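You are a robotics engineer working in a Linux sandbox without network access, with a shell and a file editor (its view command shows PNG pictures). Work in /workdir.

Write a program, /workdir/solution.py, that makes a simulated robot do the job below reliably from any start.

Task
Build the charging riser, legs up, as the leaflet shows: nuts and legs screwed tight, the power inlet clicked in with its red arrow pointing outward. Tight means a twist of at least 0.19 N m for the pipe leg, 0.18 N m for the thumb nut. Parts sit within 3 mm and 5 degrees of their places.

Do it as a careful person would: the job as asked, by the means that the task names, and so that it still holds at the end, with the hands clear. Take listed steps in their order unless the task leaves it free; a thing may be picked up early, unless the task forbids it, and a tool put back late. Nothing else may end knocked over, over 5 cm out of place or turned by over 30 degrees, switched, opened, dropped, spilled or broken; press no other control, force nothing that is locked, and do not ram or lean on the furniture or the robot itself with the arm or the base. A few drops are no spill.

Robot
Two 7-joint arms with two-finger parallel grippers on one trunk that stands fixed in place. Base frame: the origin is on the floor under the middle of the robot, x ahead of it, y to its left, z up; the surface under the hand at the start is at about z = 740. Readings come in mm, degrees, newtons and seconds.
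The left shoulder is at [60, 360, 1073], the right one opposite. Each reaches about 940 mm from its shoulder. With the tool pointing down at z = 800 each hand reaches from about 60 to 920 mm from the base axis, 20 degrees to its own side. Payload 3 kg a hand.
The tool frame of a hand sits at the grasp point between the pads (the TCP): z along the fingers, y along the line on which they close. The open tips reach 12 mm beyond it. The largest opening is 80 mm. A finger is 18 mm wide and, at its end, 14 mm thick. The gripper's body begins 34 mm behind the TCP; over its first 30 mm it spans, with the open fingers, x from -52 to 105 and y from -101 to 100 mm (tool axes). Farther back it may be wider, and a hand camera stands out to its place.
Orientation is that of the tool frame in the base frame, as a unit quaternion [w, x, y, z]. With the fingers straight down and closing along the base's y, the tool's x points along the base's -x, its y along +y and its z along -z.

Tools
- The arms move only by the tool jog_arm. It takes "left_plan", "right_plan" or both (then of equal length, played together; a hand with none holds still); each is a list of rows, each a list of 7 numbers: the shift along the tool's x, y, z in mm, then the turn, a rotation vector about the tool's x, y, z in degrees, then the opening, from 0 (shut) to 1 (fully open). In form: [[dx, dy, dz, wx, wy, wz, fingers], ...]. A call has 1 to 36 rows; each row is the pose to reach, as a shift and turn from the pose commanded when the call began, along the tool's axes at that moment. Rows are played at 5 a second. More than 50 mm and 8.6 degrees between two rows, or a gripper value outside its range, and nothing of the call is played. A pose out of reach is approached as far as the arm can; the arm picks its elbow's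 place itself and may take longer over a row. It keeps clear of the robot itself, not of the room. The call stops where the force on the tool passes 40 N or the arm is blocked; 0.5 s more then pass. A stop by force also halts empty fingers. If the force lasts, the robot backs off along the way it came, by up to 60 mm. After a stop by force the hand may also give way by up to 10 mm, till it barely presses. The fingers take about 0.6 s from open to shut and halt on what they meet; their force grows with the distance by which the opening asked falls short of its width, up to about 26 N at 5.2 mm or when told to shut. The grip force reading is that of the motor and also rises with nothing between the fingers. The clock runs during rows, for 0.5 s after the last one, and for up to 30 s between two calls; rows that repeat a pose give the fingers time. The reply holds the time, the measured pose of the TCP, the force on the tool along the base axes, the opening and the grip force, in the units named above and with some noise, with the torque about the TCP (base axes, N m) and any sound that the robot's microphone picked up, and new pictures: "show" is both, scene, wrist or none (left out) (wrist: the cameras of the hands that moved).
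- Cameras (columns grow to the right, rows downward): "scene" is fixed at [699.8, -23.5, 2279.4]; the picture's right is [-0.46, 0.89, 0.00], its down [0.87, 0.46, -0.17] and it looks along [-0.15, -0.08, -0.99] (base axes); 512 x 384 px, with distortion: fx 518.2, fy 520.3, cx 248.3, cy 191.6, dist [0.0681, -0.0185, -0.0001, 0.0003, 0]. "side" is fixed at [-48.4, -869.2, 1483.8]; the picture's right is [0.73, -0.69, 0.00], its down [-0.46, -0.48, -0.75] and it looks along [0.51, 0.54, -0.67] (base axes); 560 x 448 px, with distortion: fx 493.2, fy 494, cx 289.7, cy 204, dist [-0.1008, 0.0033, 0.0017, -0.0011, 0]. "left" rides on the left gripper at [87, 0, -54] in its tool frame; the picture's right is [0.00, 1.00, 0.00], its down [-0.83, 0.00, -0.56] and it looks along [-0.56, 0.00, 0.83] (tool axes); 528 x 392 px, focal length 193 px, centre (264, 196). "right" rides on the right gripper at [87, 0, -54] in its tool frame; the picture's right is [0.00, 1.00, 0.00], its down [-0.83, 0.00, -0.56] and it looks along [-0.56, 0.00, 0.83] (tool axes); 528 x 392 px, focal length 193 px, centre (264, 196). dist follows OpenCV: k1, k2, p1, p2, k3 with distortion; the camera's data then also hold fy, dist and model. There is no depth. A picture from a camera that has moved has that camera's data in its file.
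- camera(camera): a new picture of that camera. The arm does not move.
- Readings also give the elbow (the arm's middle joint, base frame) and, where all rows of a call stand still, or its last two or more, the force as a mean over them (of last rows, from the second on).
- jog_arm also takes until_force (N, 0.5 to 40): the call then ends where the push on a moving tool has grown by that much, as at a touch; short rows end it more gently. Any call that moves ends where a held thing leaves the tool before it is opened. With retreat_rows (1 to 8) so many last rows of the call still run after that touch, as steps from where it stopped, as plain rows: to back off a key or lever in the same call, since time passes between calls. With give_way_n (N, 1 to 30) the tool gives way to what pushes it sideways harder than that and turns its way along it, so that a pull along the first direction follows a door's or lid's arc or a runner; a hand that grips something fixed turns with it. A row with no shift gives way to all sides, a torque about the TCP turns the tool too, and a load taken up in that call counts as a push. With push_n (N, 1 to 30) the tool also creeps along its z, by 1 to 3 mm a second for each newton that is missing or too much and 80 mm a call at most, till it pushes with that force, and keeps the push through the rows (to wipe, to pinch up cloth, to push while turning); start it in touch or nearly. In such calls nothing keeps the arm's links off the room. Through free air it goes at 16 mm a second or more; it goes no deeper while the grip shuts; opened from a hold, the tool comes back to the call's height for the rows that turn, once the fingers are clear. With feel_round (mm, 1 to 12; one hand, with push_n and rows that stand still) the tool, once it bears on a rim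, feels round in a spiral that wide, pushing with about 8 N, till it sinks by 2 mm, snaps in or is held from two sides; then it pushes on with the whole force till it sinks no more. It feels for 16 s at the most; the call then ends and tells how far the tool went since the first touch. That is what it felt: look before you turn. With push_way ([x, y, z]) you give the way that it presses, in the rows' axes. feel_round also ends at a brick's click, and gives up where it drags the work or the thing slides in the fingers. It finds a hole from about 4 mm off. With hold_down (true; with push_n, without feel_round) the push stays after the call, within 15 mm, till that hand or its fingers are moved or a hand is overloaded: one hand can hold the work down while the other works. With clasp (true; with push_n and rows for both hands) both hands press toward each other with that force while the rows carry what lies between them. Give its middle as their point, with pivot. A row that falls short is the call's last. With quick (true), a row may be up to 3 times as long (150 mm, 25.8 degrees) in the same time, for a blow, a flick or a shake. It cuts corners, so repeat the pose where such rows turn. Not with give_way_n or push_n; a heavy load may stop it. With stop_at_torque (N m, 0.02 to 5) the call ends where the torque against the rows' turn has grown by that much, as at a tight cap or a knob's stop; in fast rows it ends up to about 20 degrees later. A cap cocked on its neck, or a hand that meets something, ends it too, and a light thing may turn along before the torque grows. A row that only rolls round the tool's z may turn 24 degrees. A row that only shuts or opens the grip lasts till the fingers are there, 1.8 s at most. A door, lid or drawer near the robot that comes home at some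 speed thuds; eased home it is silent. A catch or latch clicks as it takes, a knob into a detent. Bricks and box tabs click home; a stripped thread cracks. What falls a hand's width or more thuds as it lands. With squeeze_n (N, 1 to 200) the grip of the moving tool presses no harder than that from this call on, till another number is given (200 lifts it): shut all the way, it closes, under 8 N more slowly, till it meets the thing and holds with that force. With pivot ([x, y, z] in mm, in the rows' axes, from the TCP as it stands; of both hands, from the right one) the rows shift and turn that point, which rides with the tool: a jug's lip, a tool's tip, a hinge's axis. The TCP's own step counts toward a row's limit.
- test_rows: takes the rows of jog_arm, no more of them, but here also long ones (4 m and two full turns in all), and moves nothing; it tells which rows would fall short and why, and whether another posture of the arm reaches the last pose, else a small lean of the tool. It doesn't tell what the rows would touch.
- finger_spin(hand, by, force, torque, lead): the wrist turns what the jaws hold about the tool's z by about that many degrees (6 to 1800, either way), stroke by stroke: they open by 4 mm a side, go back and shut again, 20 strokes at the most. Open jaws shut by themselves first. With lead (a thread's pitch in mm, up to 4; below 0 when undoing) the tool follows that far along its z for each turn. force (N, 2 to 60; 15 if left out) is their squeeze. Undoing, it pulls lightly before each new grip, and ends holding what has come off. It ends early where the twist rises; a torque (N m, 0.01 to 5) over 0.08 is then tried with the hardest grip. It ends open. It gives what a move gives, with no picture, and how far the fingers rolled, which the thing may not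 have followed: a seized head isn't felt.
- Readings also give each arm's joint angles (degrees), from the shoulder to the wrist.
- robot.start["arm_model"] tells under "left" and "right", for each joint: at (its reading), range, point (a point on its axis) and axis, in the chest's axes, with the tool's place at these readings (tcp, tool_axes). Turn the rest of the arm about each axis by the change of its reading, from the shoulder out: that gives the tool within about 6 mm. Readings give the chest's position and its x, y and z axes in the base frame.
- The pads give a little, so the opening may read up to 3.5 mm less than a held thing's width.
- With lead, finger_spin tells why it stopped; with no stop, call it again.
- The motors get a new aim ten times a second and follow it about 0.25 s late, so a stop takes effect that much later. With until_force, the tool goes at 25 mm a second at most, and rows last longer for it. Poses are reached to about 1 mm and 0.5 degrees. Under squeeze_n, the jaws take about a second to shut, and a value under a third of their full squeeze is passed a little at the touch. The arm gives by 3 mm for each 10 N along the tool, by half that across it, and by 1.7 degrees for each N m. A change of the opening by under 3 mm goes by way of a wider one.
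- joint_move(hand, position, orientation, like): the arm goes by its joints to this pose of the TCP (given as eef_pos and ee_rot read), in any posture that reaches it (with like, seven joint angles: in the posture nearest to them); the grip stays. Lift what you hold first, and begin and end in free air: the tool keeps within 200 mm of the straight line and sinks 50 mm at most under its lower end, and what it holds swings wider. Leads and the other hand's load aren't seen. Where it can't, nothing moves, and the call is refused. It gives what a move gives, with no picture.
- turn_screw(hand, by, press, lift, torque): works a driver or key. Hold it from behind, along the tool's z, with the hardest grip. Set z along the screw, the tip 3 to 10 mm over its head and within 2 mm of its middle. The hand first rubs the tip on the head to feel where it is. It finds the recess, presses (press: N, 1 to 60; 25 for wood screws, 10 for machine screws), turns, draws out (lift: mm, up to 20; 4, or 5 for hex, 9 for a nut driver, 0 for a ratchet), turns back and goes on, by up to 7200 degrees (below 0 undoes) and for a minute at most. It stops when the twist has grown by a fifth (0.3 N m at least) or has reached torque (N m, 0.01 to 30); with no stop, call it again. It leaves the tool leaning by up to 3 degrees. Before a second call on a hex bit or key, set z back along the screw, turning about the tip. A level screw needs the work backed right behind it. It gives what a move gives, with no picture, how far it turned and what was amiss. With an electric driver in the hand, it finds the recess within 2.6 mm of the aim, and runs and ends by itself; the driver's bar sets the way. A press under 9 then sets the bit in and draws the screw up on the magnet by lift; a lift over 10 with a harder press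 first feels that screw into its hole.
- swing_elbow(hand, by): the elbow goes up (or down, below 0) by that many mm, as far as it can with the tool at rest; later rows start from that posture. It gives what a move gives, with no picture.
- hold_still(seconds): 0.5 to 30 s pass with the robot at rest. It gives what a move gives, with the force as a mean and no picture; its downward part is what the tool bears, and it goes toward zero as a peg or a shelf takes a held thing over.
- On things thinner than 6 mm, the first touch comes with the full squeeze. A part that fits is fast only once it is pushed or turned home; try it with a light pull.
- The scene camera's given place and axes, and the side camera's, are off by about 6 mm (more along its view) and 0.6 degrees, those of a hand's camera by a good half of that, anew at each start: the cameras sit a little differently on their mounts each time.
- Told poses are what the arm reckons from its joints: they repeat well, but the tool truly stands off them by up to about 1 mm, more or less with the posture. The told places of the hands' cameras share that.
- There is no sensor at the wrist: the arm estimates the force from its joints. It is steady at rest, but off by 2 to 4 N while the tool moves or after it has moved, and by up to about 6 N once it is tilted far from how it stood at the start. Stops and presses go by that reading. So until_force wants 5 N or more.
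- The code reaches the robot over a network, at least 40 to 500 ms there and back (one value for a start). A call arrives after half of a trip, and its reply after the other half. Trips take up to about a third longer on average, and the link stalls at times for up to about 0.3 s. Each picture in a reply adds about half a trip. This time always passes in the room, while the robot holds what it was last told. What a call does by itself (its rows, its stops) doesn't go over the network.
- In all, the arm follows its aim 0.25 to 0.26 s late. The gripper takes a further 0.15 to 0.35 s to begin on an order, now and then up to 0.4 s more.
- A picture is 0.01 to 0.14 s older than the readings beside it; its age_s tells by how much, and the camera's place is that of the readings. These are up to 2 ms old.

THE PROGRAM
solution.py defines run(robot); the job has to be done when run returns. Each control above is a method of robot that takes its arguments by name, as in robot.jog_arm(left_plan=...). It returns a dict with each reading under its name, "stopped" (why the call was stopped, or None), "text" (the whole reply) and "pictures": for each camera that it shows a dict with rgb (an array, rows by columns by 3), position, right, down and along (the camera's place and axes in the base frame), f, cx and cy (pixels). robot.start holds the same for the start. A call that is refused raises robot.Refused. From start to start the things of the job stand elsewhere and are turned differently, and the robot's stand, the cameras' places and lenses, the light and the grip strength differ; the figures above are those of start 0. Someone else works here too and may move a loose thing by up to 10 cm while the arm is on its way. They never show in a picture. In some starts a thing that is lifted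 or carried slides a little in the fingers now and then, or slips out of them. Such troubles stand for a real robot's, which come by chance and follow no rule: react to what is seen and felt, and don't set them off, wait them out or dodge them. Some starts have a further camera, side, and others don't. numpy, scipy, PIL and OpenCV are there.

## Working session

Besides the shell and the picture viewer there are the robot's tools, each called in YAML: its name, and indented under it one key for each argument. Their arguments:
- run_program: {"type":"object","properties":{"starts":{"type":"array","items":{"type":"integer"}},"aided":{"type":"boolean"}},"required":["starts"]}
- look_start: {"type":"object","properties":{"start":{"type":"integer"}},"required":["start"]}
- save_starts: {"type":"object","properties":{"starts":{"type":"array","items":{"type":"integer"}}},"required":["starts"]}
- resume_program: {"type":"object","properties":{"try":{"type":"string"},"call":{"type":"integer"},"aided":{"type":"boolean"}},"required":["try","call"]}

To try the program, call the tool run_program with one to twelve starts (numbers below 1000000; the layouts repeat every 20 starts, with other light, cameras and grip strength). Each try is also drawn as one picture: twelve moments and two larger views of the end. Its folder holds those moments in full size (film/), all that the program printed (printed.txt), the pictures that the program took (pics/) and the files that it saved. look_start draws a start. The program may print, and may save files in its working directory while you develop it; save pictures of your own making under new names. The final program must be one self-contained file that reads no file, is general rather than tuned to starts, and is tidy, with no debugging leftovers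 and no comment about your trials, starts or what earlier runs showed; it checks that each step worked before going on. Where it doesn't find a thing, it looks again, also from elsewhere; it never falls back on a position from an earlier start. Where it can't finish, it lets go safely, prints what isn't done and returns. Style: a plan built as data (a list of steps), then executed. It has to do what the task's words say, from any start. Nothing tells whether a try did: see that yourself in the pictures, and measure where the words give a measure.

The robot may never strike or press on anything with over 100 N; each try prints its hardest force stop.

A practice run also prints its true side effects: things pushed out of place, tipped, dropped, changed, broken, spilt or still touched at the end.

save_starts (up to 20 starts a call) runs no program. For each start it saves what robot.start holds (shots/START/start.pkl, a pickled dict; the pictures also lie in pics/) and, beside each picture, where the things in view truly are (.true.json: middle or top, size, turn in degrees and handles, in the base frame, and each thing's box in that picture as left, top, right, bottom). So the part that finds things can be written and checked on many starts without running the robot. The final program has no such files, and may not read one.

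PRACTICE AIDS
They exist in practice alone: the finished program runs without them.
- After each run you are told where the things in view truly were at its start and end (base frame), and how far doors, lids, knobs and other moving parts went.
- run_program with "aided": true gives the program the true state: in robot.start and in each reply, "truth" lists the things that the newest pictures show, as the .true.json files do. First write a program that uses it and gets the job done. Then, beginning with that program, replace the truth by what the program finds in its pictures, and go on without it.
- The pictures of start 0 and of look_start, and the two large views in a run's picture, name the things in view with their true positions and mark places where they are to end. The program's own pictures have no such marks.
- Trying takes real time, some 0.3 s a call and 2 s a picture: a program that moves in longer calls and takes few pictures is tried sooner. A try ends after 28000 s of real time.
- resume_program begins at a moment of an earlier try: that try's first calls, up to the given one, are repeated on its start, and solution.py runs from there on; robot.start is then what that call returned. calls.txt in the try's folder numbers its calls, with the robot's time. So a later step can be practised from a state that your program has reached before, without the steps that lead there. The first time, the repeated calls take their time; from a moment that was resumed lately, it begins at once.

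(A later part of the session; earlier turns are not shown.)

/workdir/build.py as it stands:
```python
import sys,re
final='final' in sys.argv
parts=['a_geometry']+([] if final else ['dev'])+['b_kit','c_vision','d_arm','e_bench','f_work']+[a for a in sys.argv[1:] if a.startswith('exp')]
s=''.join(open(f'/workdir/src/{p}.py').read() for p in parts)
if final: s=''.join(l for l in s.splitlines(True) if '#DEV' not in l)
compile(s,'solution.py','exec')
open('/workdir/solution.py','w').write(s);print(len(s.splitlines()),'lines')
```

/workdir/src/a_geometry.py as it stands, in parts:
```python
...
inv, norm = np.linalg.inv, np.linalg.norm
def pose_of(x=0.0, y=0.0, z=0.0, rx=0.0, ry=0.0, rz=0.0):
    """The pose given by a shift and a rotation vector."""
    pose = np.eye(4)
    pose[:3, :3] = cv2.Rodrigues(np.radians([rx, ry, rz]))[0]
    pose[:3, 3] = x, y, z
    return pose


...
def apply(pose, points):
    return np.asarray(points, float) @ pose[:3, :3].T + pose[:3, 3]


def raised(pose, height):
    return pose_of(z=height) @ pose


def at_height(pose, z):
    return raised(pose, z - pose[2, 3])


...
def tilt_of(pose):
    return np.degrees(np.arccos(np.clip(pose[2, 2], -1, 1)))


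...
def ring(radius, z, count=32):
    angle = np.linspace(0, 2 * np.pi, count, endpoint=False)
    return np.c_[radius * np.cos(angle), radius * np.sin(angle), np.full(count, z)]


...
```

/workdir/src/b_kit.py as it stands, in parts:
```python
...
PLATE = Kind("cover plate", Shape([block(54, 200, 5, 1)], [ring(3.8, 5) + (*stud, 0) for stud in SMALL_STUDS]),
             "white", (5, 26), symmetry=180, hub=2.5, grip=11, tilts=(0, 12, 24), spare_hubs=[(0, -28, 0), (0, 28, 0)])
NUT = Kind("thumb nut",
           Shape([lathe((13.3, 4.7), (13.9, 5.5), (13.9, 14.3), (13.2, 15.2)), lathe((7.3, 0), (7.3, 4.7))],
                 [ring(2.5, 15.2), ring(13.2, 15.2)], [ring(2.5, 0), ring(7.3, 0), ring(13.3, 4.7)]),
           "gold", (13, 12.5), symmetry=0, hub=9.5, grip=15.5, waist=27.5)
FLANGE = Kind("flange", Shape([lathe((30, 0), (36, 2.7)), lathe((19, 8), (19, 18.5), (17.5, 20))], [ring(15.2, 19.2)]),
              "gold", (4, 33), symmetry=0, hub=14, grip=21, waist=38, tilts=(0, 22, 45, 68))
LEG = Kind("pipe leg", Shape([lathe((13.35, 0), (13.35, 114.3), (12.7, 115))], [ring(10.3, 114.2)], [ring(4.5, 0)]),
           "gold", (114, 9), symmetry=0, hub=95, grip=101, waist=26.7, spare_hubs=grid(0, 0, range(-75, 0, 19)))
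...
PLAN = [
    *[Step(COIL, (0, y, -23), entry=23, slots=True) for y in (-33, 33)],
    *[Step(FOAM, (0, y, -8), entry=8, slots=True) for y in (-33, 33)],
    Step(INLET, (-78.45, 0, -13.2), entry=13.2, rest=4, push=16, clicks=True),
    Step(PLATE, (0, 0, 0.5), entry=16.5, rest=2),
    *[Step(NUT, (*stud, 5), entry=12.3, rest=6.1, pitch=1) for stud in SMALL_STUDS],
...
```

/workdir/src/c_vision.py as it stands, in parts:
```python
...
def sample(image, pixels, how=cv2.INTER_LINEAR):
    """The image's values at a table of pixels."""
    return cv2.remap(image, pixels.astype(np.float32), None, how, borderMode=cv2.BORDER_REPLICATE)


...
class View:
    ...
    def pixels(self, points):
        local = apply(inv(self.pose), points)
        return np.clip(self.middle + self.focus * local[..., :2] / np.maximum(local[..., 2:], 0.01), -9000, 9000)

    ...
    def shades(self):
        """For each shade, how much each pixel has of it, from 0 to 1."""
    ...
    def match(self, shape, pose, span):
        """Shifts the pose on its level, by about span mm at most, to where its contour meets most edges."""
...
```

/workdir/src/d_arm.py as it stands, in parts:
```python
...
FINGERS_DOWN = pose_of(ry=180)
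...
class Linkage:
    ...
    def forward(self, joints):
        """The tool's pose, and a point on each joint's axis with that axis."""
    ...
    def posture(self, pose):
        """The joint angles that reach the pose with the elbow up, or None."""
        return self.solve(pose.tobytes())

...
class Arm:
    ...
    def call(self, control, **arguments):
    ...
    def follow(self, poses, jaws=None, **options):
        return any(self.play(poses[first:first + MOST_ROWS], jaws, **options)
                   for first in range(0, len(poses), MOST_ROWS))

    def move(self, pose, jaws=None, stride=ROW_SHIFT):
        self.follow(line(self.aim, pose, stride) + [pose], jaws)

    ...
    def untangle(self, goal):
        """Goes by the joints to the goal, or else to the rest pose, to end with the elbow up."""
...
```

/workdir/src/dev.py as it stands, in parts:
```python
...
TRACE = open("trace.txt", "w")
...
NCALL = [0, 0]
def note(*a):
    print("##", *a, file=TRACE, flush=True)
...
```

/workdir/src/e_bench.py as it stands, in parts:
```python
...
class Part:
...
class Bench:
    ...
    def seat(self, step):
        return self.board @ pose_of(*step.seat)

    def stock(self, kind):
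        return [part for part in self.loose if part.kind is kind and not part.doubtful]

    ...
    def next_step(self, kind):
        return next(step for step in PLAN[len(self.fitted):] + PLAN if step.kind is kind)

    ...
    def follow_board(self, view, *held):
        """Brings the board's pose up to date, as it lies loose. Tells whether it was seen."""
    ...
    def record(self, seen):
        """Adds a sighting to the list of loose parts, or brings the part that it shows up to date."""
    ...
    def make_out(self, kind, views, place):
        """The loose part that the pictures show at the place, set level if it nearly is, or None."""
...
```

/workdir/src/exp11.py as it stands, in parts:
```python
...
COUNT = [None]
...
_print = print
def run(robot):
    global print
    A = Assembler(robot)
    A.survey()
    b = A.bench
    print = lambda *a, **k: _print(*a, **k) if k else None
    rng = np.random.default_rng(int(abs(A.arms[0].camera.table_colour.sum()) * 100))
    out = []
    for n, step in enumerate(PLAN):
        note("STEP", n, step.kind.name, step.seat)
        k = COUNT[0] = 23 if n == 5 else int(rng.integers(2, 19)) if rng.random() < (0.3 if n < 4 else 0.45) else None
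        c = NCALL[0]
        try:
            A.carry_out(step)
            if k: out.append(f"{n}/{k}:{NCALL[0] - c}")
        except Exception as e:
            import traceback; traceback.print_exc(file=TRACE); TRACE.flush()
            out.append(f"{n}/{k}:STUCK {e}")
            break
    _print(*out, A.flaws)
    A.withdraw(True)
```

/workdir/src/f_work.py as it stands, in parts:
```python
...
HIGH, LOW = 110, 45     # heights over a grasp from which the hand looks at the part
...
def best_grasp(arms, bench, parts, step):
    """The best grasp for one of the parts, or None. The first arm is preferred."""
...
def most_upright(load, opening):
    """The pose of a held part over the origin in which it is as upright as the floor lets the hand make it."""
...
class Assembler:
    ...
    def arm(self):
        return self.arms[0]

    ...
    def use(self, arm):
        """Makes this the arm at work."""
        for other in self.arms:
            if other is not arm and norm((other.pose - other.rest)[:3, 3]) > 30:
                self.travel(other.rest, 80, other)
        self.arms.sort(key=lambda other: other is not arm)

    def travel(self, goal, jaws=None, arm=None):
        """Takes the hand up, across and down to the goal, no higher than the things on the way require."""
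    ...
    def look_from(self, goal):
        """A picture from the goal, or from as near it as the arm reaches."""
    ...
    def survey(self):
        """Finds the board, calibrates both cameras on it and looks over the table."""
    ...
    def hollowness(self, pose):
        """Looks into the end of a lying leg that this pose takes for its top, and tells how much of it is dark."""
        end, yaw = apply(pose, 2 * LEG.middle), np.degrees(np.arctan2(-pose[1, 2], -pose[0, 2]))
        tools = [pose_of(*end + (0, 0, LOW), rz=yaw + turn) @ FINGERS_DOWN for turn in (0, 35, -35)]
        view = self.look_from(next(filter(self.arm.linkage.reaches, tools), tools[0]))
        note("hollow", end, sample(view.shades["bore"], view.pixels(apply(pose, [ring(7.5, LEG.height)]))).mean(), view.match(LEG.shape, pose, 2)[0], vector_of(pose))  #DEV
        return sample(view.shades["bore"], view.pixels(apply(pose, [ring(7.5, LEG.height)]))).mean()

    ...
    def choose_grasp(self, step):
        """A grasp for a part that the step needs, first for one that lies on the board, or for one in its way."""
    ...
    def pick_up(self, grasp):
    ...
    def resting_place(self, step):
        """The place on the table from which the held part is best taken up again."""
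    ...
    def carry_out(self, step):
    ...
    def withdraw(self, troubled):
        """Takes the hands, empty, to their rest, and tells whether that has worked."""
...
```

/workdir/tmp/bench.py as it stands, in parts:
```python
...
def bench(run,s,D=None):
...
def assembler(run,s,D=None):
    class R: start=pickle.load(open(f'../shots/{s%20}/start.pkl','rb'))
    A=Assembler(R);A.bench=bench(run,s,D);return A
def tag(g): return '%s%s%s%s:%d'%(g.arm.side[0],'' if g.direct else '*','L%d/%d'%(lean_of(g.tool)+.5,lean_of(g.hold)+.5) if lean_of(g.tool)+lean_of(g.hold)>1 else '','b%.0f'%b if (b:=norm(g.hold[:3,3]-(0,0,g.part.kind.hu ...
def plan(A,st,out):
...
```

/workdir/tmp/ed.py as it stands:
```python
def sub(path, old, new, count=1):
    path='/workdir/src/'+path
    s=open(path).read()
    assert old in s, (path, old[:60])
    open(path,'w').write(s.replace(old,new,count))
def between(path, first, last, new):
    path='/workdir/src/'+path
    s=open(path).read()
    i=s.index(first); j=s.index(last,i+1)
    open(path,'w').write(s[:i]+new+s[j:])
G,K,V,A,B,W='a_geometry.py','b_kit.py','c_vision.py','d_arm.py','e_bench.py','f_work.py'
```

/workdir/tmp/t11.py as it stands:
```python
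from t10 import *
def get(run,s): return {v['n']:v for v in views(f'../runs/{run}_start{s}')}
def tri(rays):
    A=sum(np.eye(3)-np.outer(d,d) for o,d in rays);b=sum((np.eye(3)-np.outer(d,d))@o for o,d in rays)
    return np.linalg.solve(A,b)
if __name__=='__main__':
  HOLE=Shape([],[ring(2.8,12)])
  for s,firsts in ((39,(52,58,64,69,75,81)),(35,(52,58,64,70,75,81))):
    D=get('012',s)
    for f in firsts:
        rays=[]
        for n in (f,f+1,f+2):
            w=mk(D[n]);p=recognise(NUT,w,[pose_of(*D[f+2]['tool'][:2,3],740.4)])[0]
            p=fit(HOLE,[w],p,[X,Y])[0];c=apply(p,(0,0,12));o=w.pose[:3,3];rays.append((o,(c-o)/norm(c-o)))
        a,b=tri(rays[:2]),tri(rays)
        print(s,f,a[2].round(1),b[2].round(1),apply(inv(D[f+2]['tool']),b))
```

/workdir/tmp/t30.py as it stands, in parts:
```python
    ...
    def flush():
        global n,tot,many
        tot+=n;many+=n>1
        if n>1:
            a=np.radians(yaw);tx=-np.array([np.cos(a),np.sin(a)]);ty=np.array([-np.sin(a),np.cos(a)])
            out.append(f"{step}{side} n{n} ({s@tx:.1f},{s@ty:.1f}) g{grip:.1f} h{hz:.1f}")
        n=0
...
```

View /workdir/tmp/o.png

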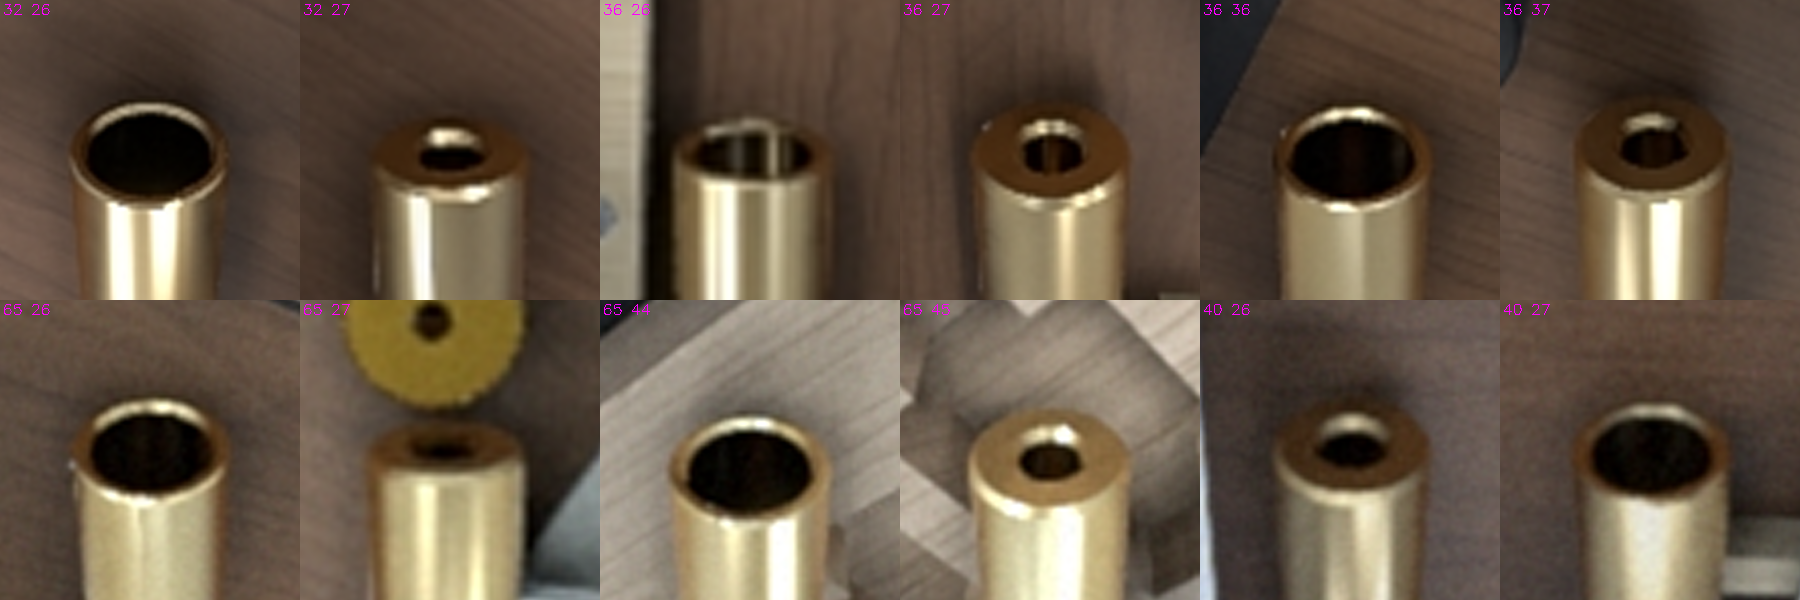

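```bash
cd /workdir/tmp && python - <<'E'
from ed import *
between(W,'    def hollowness','    def examine','''    def hollowness(self, pose):
        """Looks into the end of a lying leg that this pose takes for its top, and tells how like the bore that is."""
        end, yaw = apply(pose, 2 * LEG.middle), np.degrees(np.arctan2(-pose[1, 2], -pose[0, 2]))
        tools = [pose_of(*end + (0, 0, LOW), rz=yaw + turn) @ FINGERS_DOWN for turn in (0, 35, -35)]
        view = self.look_from(next(filter(self.arm.linkage.reaches, tools), tools[0]))
        darkness = sample(view.shades["bore"], view.pixels(apply(pose, [ring(8, LEG.height)]))).mean()
        return darkness + view.match(LEG.shape, pose, 2)[0]

''')
E
cat > ../src/exp13.py <<'E'


def fold_test(A, arm, folded):
    L = arm.linkage
    def jm(name, pose, like):
        x, y, z, w = Rotation.from_matrix(pose[:3, :3]).as_quat().tolist()
        try:
            note("try", name)
            kw = dict(like=list(map(float, like))) if like is not None else {}
            arm.call("joint_move", hand=arm.side, position=pose[:3, 3].tolist(), orientation=[w, x, y, z], **kw)
            arm.aim = arm.pose
        except Exception as t:
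            pass
    def rows(last):
        first = arm.joints.copy()
        n = int(abs(last - first).max() / 4) + 1
        poses = [L.forward(first + (last - first) * i / n)[0] for i in range(n + 1)]
        note("by rows", [int(p[2, 3]) for p in poses[::5]])
        try:
            arm.follow(poses)
        except Trouble as t:
            note("T", t)
    A.travel(at_height(arm.aim, 1050))
    folded = np.array(folded, float)
    jm("fold", L.forward(folded)[0], folded)
    if abs(arm.joints[4]) < 120:
        rows(folded * (1, 1, 1, 1, 1, 0, 1) + (0, 0, 0, 0, 0, 25, 0))
        rows(folded)
    with contextlib.suppress(Trouble):
        arm.move(raised(arm.aim, 80))
    arm.untangle(at_height(arm.rest, 1050))
    for name, pose, like in (("here", arm.pose, True), ("rest nolike", arm.rest, False), ("up", pose_of(*arm.pose[:3, 3] + (0, 0, 60)) @ FINGERS_DOWN, True), ("far", pose_of(700, 400 * arm.outward, 1100) @ FINGERS_DOWN, True), ("low", pose_of(*arm.pose[:3, 3] - (0, 0, 60)) @ FINGERS_DOWN, True)):
        if abs(arm.joints[4]) > 120:
            jm(name, pose, L.posture(pose) if like else None)
    if abs(arm.joints[4]) > 120:
        rows(arm.joints * (1, 1, 1, 1, 0.95, 0, 0.95) + (0, 0, 0, 0, 0, 25, 0))
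        jm("rest", arm.rest, L.posture(arm.rest))
    if abs(arm.joints[4]) > 120:
        rows(L.posture(arm.rest))

def run(robot):
    A = Assembler(robot)
    if abs(robot.start["left_eef_pos"][0] - 479.7) > 0.5:
        A.survey()
        A.pick_up(best_grasp(A.arms, A.bench, A.bench.stock(FLANGE), PLAN[8]))
        note("STEP", 2, "fold")
        fold_test(A, A.arm, [-66, 18, 51, 115, -160, -28, -200])
    else:
        note("STEP", 2, "fold")
        A.use(None)
        fold_test(A, A.arms[0], [-66, 18, 51, 115, -160, -28, -200])
        A.arms.reverse()
        fold_test(A, A.arms[0], [-98, 14, 100, 135, -160, -28, -194])
E
cd .. && python build.py exp13
```

```text
1864 lines
```

run_program:
  starts: [0,36]
  aided: true

```text
start 0: the program ran to its end; ended at 34 s after 12 calls; force stops 0; side effects: none; picture: runs/027_start0/film.png
truly, at the start (base frame, mm): leg flange middle [374.0, 35.0, 750.0], turned -93.0 degrees; foot glide middle [388.0, 147.0, 754.0], turned 138.0 degrees; leg flange middle [372.0, -72.0, 750.0], turned -102.0 degrees; foot glide middle [360.0, 218.0, 754.0], turned -178.0 degrees; leg flange middle [365.0, -170.0, 750.0], turned -96.0 degrees; foot glide middle [569.0, 132.0, 754.0], turned 32.0 degrees; leg flange middle [426.0, -558.0, 750.0], turned 90.0 degrees; foot glide middle [611.0, 388.0, 754.0], turned 45.0 degrees; charging coil unit middle [332.0, -377.0, 747.0], turned 48.0 degrees; foam pad middle [735.0, -553.0, 744.0], turned -144.0 degrees; charging coil unit middle [351.0, -655.0, 747.0], turned -153.0 degrees; foam pad middle [518.0, -631.0, 744.0], turned 137.0 degrees; cover plate middle [510.0, -435.0, 754.0], turned -6.0 degrees; pipe leg middle [429.0, 278.0, 817.0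], turned -96.0 degrees; pipe leg middle [506.0, 270.0, 817.0], turned -96.0 degrees; pipe leg middle [584.0, 262.0, 817.0], turned -96.0 degrees
truly, at the end (base frame, mm): leg flange middle [374.0, 35.0, 750.0], turned -93.0 degrees; foot glide middle [388.0, 147.0, 754.0], turned 138.0 degrees; leg flange middle [372.0, -72.0, 750.0], turned -102.0 degrees; foot glide middle [360.0, 218.0, 754.0], turned -178.0 degrees; leg flange middle [365.0, -170.0, 750.0], turned -96.0 degrees; foot glide middle [569.0, 132.0, 754.0], turned 32.0 degrees; leg flange middle [426.0, -558.0, 750.0], turned 90.0 degrees; foot glide middle [611.0, 388.0, 754.0], turned 45.0 degrees; charging coil unit middle [332.0, -377.0, 747.0], turned 48.0 degrees; foam pad middle [735.0, -553.0, 744.0], turned -144.0 degrees; charging coil unit middle [351.0, -655.0, 747.0], turned -153.0 degrees; foam pad middle [518.0, -631.0, 744.0], turned 137.0 degrees; cover plate middle [510.0, -435.0, 754.0], turned -6.0 degrees; pipe leg middle [429.0, 278.0, 817.0], turned -96.0 degrees; pipe leg middle [506.0, 270.0, 817.0], turned -96.0 degrees; pipe leg middle [584.0, 262.0, 817.0], turned -96.0 degrees

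start 36: the program ran to its end; ended at 152 s after 76 calls; force stops 0; side effects: riser flange2 is still touched; picture: runs/027_start36/film.png
truly, at the start (base frame, mm): leg flange middle [381.0, 158.0, 750.0], turned -97.0 degrees; foot glide middle [468.0, 249.0, 754.0], turned 30.0 degrees; leg flange middle [368.0, 35.0, 750.0], turned -93.0 degrees; foot glide middle [452.0, 439.0, 754.0], turned -34.0 degrees; leg flange middle [364.0, -70.0, 750.0], turned -96.0 degrees; foot glide middle [523.0, 238.0, 754.0], turned -77.0 degrees; leg flange middle [325.0, -174.0, 750.0], turned -35.0 degrees; foot glide middle [765.0, 284.0, 754.0], turned -44.0 degrees; charging coil unit middle [345.0, -351.0, 747.0], turned -87.0 degrees; foam pad middle [333.0, -455.0, 744.0], turned 152.0 degrees; charging coil unit middle [426.0, -491.0, 747.0], turned -133.0 degrees; foam pad middle [655.0, -342.0, 744.0], turned 93.0 degrees; cover plate middle [510.0, -335.0, 754.0], turned -6.0 degrees; pipe leg middle [428.0, 378.0, 817.0], turned -96.0 degrees; pipe leg middle [506.0, 370.0, 817.0], turned -96.0 degrees; pipe leg middle [584.0, 362.0, 817.0], turned -96.0 degrees
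truly, at the end (base frame, mm): leg flange middle [381.0, 158.0, 750.0], turned -97.0 degrees; foot glide middle [468.0, 249.0, 754.0], turned 30.0 degrees; leg flange middle [368.0, 35.0, 750.0], turned -93.0 degrees; foot glide middle [452.0, 439.0, 754.0], turned -34.0 degrees; leg flange middle [400.0, -590.0, 1034.0], turned 179.0 degrees; foot glide middle [523.0, 238.0, 754.0], turned -77.0 degrees; leg flange middle [325.0, -174.0, 750.0], turned -35.0 degrees; foot glide middle [765.0, 284.0, 754.0], turned -44.0 degrees; charging coil unit middle [345.0, -351.0, 747.0], turned -87.0 degrees; foam pad middle [333.0, -455.0, 744.0], turned 152.0 degrees; charging coil unit middle [426.0, -491.0, 747.0], turned -133.0 degrees; foam pad middle [655.0, -342.0, 744.0], turned 93.0 degrees; cover plate middle [510.0, -335.0, 754.0], turned -6.0 degrees; pipe leg middle [428.0, 378.0, 817.0], turned -96.0 degrees; pipe leg middle [506.0, 370.0, 817.0], turned -96.0 degrees; pipe leg middle [584.0, 362.0, 817.0], turned -96.0 degrees
```

```bash
cd /workdir && for s in 0 36; do awk '/STEP 2/{f=1} f' runs/027_start$s/trace.txt | cut -c1-220; done
```

```text
## STEP 2 fold
1 3.7 l jog n=15 399.9 589.9 1049.6 y0.0 t0.0 F -1 0 2 tw0.01 o80.0 j 2 -27 -34 145 -18 59 -20
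2 6.2 r jog n=8 399.7 -590.6 1050.4 y0.0 t0.1 F -1 0 -1 tw0.04 o80.0 j -21 -23 -12 145 -6 57 -30
3 7.5 l jog n=2 400.1 589.7 1049.8 y0.1 t0.0 F 0 -2 0 tw0.06 o80.0 j 2 -27 -34 145 -18 59 -20
## try fold
4 12.8 l joi  578.1 430.5 1004.2 y21.0 t35.1 F -2 0 1 tw-0.10 o80.0 j -65 18 49 115 -159 -28 -201
5 14.2 l jog n=3 577.7 429.8 1048.1 y21.1 t35.5 F 0 -1 -2 tw-0.09 o80.0 j -72 16 59 112 -164 -33 -194 left hand out of reach, approached as far as the arm can: row 2 (row 2: joint 5, 6 at its end (1 is at the shoulder); 
6 15.4 l jog n=2 577.8 429.7 1049.9 y21.1 t35.5 F -1 1 0 tw0.09 o80.0 j -72 15 59 112 -164 -33 -194
7 20.5 l joi  399.7 589.4 1049.6 y-0.0 t0.3 F -1 1 -1 tw0.04 o80.0 j -35 -23 1 146 0 57 -34
8 21.8 r jog n=2 399.9 -590.1 1050.5 y0.0 t0.1 F -1 1 0 tw0.08 o80.0 j -21 -23 -12 145 -6 57 -30
## try fold
9 26.7 r joi  457.3 -263.2 994.0 y-6.5 t31.0 F 1 2 -2 tw0.09 o80.0 j -97 15 100 135 -163 -28 -191
10 27.8 r jog n=3 457.6 -263.7 1028.8 y-6.6 t31.0 F 0 2 -2 tw-0.02 o80.0 j -108 15 112 132 -165 -33 -186 right hand out of reach, approached as far as the arm can: row 1 (row 1: joint 5, 6 at its end (1 is at the shoulde
11 28.8 r jog n=2 456.9 -262.9 1029.8 y-6.6 t31.0 F 0 2 -3 tw0.02 o80.0 j -108 15 113 132 -165 -33 -186 right hand out of reach, approached as far as the arm can: row 1 (row 1: joint 5, 6 at its end (1 is at the shoulder
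12 34.1 r joi  400.0 -589.9 1050.3 y0.2 t0.2 F 2 2 -1 tw0.07 o80.0 j -34 -23 0 146 0 57 -34
## STEP 2 fold
59 116.7 r jog n=14 364.6 -69.6 1050.1 y84.0 t0.2 F -1 0 -3 tw-0.09 o37.7 j 37 -21 6 144 3 57 -42
## try fold
## REFUSED joint_move it found no way there; nothing moved
## by rows [1049, 1052, 1060, 1069, 1075, 1077, 1076, 1074, 1074]
60 125.0 r jog n=36 724.7 -460.5 1075.0 y-99.1 t72.3 F 1 2 -3 tw-0.30 o37.7 j 7 10 -16 117 -138 23 -166
61 128.0 r jog n=6 719.5 -555.7 1074.8 y-58.6 t75.4 F 1 1 -2 tw-0.33 o37.7 j -44 14 28 114 -163 22 -190
## by rows [1075, 1021, 1000]
62 132.4 r jog n=14 579.9 -430.6 1004.1 y-21.1 t35.6 F 0 1 -3 tw-0.19 o37.7 j -68 19 54 115 -162 -28 -198
63 133.7 r jog n=3 579.2 -430.0 1046.8 y-21.1 t35.6 F -1 0 -2 tw-0.12 o37.7 j -71 16 58 112 -163 -33 -195 right hand out of reach, approached as far as the arm can: row 2 (row 2: joint 5, 6 at its end (1 is at the should
64 135.1 r jog n=2 578.6 -429.5 1049.1 y-21.4 t35.8 F -2 -1 -1 tw-0.06 o37.7 j -72 15 58 112 -162 -33 -195
## REFUSED joint_move it found no way there; nothing moved
## REFUSED joint_move it found no way there; nothing moved
## try here
## REFUSED joint_move it found no way there; nothing moved
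## try rest nolike
## REFUSED joint_move it found no way there; nothing moved
## try up
## REFUSED joint_move it found no way there; nothing moved
## try far
## REFUSED joint_move it found no way there; nothing moved
## try low
## REFUSED joint_move it found no way there; nothing moved
## by rows [1049, 1064, 1097, 1143]
65 141.4 r jog n=16 730.6 -553.5 1144.0 y-97.8 t80.9 F 0 3 -3 tw-0.30 o37.7 j -71 15 57 112 -155 25 -184
## try rest
## REFUSED joint_move it found no way there; nothing moved
## by rows [1144, 1130, 1121, 1113, 1104, 1091, 1074, 1058]
66 149.8 r jog n=36 417.8 -623.6 1059.1 y25.1 t15.4 F 0 0 -3 tw-0.11 o37.7 j -71 -24 38 143 0 52 -61
67 151.5 r jog n=4 400.3 -589.8 1050.2 y-0.1 t0.1 F 0 -1 -1 tw0.01 o37.7 j -70 -27 34 145 17 59 -48
```

```bash
cd /workdir/tmp && python - <<'E'
from ed import *
between(A,'    def untangle','\n\ndef line','''    def untangle(self, goal):
        """Goes by the joints to the goal, or else to the rest pose, to end with the elbow up."""
        with contextlib.suppress(Shortfall):
            self.move(at_height(self.aim, goal[2, 3]))
        self.tangled = False
        for pose in filter(self.linkage.reaches, (goal, self.rest)):
            x, y, z, w = Rotation.from_matrix(pose[:3, :3]).as_quat().tolist()
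            with contextlib.suppress(Shortfall):
                self.call("joint_move", hand=self.side, position=pose[:3, 3].tolist(), orientation=[w, x, y, z],
                          like=self.linkage.posture(pose).tolist())
                self.aim = self.pose
                return
        self.unfold()

    def unfold(self):
        """Leads the joints to the rest pose row by row, the wrist's bend first."""
        bent = np.r_[self.joints[:5], max(self.joints[5], 25), self.joints[6]]
        postures = [*np.linspace(self.joints, bent, 12), *np.linspace(bent, self.linkage.posture(self.rest), 60)]
        poses = [self.linkage.forward(joints)[0] for joints in postures]
        self.follow([at_height(pose, max(pose[2, 3], self.aim[2, 3])) for pose in poses])
''')
E
cat > t44.py <<'E'
from bench import *
for run,s in [('025',40),('025',41),('018',42),('019',43),('019',44),('025',65),('019',46),('019',47),('023',68),('025',29),('019',50),('020',51),('025',32),('025',33),('025',34),('025',35),('025',36),('025',37),('025',38),('025',39)]:
    A=assembler(run,s);out=[];t=time.time();b=A.bench
    for p in b.loose:
        if p.score>0.42: p.doubtful=False
    for st in PLAN:
        if not b.stock(st.kind): out.append('NONE');b.fitted.append(Part(st.kind,b.seat(st)));continue
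        try: plan(A,st,out)
        except Trouble as e: out.append(str(e))
    print(s%20,*[o.split('>')[0] for o in out if '*' in o or ':' not in o or int(o.split(':')[1])>30],'%.1fs'%(time.time()-t),flush=True)
E
cat > t45.py <<'E'
from bench import *
VERBOSE[0]=0
def upto(A,n):
    for p in A.bench.loose: p.doubtful=False
    for st in PLAN[:n]:
        p=A.bench.stock(st.kind)[0];A.bench.loose.remove(p);A.bench.fitted.append(Part(st.kind,A.bench.seat(st)))
A=assembler('025',37);upto(A,7);b=A.bench;p=b.stock(NUT)[0];p.pose=pose_of(635.4,392.7,761.4);p.examined=True
for k in range(5):
    t=time.time();g=A.choose_grasp(PLAN[7]);print(g.part.kind.name,g.part.middle,tag(g),g.cramped,g.blocked,time.time()-t)
    if g.part is p: break
    A.arms.sort(key=lambda a:a is not g.arm);b.loose.remove(g.part)
    arm=g.arm;arm.pose=arm.aim=raised(g.tool,30);arm.load=Part(g.part.kind,inv(g.hold));arm.opening=26;A.taken_from=g.part.pose
    t=A.resting_place(b.next_step(g.part.kind))@most_upright(arm.load,arm.opening);arm.load=None;print('  ->',t[:3,3]);b.loose.append(Part(g.part.kind,t))
D=get('025',40);A=assembler('025',40,D);upto(A,12);b=A.bench;b.loose.remove(b.stock(LEG)[0])
seen=b.make_out(LEG,[mk(D[n]) for n in (126,127,128,129)],np.array([544,60,788.]));VERBOSE[0]=1;b.follow_board(mk(D[126]),seen);VERBOSE[0]=0;b.record(seen)
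for k in range(2):
    t=time.time();g=A.choose_grasp(PLAN[12]);print(g.part.kind.name,g.hold[:3,3],tag(g),g.cramped,g.blocked,time.time()-t);seen.pose=seen.pose@pose_of(z=115,ry=180)
b.loose.remove(seen);p=Part(LEG,pose_of(396,-76,740+115,ry=180),examined=True);b.loose.append(p)
t=time.time();g=best_grasp(A.arms,b,[p],PLAN[12]);print(g.hold[:3,3],tag(g),time.time()-t,tilt_of(most_upright(Part(LEG,inv(g.hold)),26)))
D=get('025',33);A=assembler('025',33,D);upto(A,5);b=A.bench;b.loose.remove(b.stock(PLATE)[0])
seen=b.make_out(PLATE,[mk(D[n]) for n in (67,68,69,70)],np.array([672,-152,774.]));VERBOSE[0]=1
for n in (67,68,69,70): b.follow_board(mk(D[n]),seen)
VERBOSE[0]=0;b.record(seen)
t=time.time();g=A.choose_grasp(PLAN[5]);print(g.part.kind.name,g.hold[:3,3],tag(g),g.cramped,g.blocked,time.time()-t)
E
(python t44.py > t44.txt 2>&1 &) ; python t45.py; sleep 120; cat t44.txt
```

```text
pipe leg [606.33 419.61 818.69] l*:6 False False 7.476802349090576
  -> [636.   500.   741.19]
thumb nut [635.4 392.7 769. ] l*L18/18:81 False False 7.122601509094238
## board [ 0.78 -0.85  0.21  0.    0.    0.02] 1.0
pipe leg [ 5.71 -0.   40.85] l*L17/72b48:169 False False 2.9571645259857178
pipe leg [-5.2  0.  98. ] l*L31/60:104 False False 0.9384660720825195
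[ 3.86 -2.23 34.99] l*L48/132b54:232 2.5045626163482666 96.0
## board [ 7.21 -8.39  0.26  0.    0.    4.39] 0.98
## board [-0.37  0.79  0.05  0.    0.    0.08] 1.0
## board [-0.08 -0.56  0.01  0.    0.    0.05] 1.0
## board [0.39 0.08 0.27 0.   0.   0.05] 0.99
cover plate [-0.  -0.  13.5] rb2:45 False False 0.1701507568359375
0 r*L24/24:64 r:32 11.2s
1 r*L18/18:57 l*L12/12:53 11.4s
2 r*L6/6:43 r*L6/6:46 10.9s
3 r*L24/24:64 r*L6/6:52 NONE 10.6s
4 l*L12/12:51 11.0s
5 r*L12/12:50 l*L24/24b3:97 16.3s
6 r*L12/12:54 r*L18/18:57 10.3s
7 r*L12/12:50 r*L18/18:60 l*L6/6:42 13.6s
```

```bash
cd /workdir/tmp && sleep 150; cat t44.txt | tail -12; python - <<'E'
from ed import *
between('exp11.py','    for n, step in enumerate(PLAN):','    _print(*out','''    skip = set()
    for n, step in enumerate(PLAN):
        note("STEP", n, step.kind.name, step.seat)
        k = COUNT[0] = int(rng.integers(2, 24 if n == 5 else 19)) if rng.random() < (0.25 if n < 4 else 0.45) else None
        c = NCALL[0]
        try:
            if n not in skip: A.carry_out(step)
            if k: out.append(f"{n}/{k}:{NCALL[0] - c}")
        except Exception as e:
            import traceback; traceback.print_exc(file=TRACE); TRACE.flush()
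            out.append(f"{n}/{k}:STUCK {e}")
            if n < 6 or len(skip) > 2: break
            skip |= {n + 4, n + 8} if n > 7 else {-n}
            COUNT[0] = None
            A.withdraw(True)
        if len(b.fitted) <= n: b.fitted.append(Part(step.kind, b.seat(step)))
''')
sub('exp11.py','sum()) * 100))','sum()) * 100) + 1)')
E
cd .. && python build.py exp11 && python tmp/lint.py
```

```text
2 r*L6/6:43 r*L6/6:46 10.9s
3 r*L24/24:64 r*L6/6:52 NONE 10.6s
4 l*L12/12:51 11.0s
5 r*L12/12:50 l*L24/24b3:97 16.3s
6 r*L12/12:54 r*L18/18:57 10.3s
7 r*L12/12:50 r*L18/18:60 l*L6/6:42 13.6s
8 8.8s
9 r*L12/12:53 r*L24/24:65 r*L6/6:50 10.1s
10 l*L18/18:56 13.4s
11 r*L18/18:57 r*L12/12:49 10.3s
12 8.8s
13 r*L6/6:43 r*L12/12:52 l*L18/18:70 l*:36 l*L6/6:42 21.9s
1862 lines
unused resumed
unused time
```

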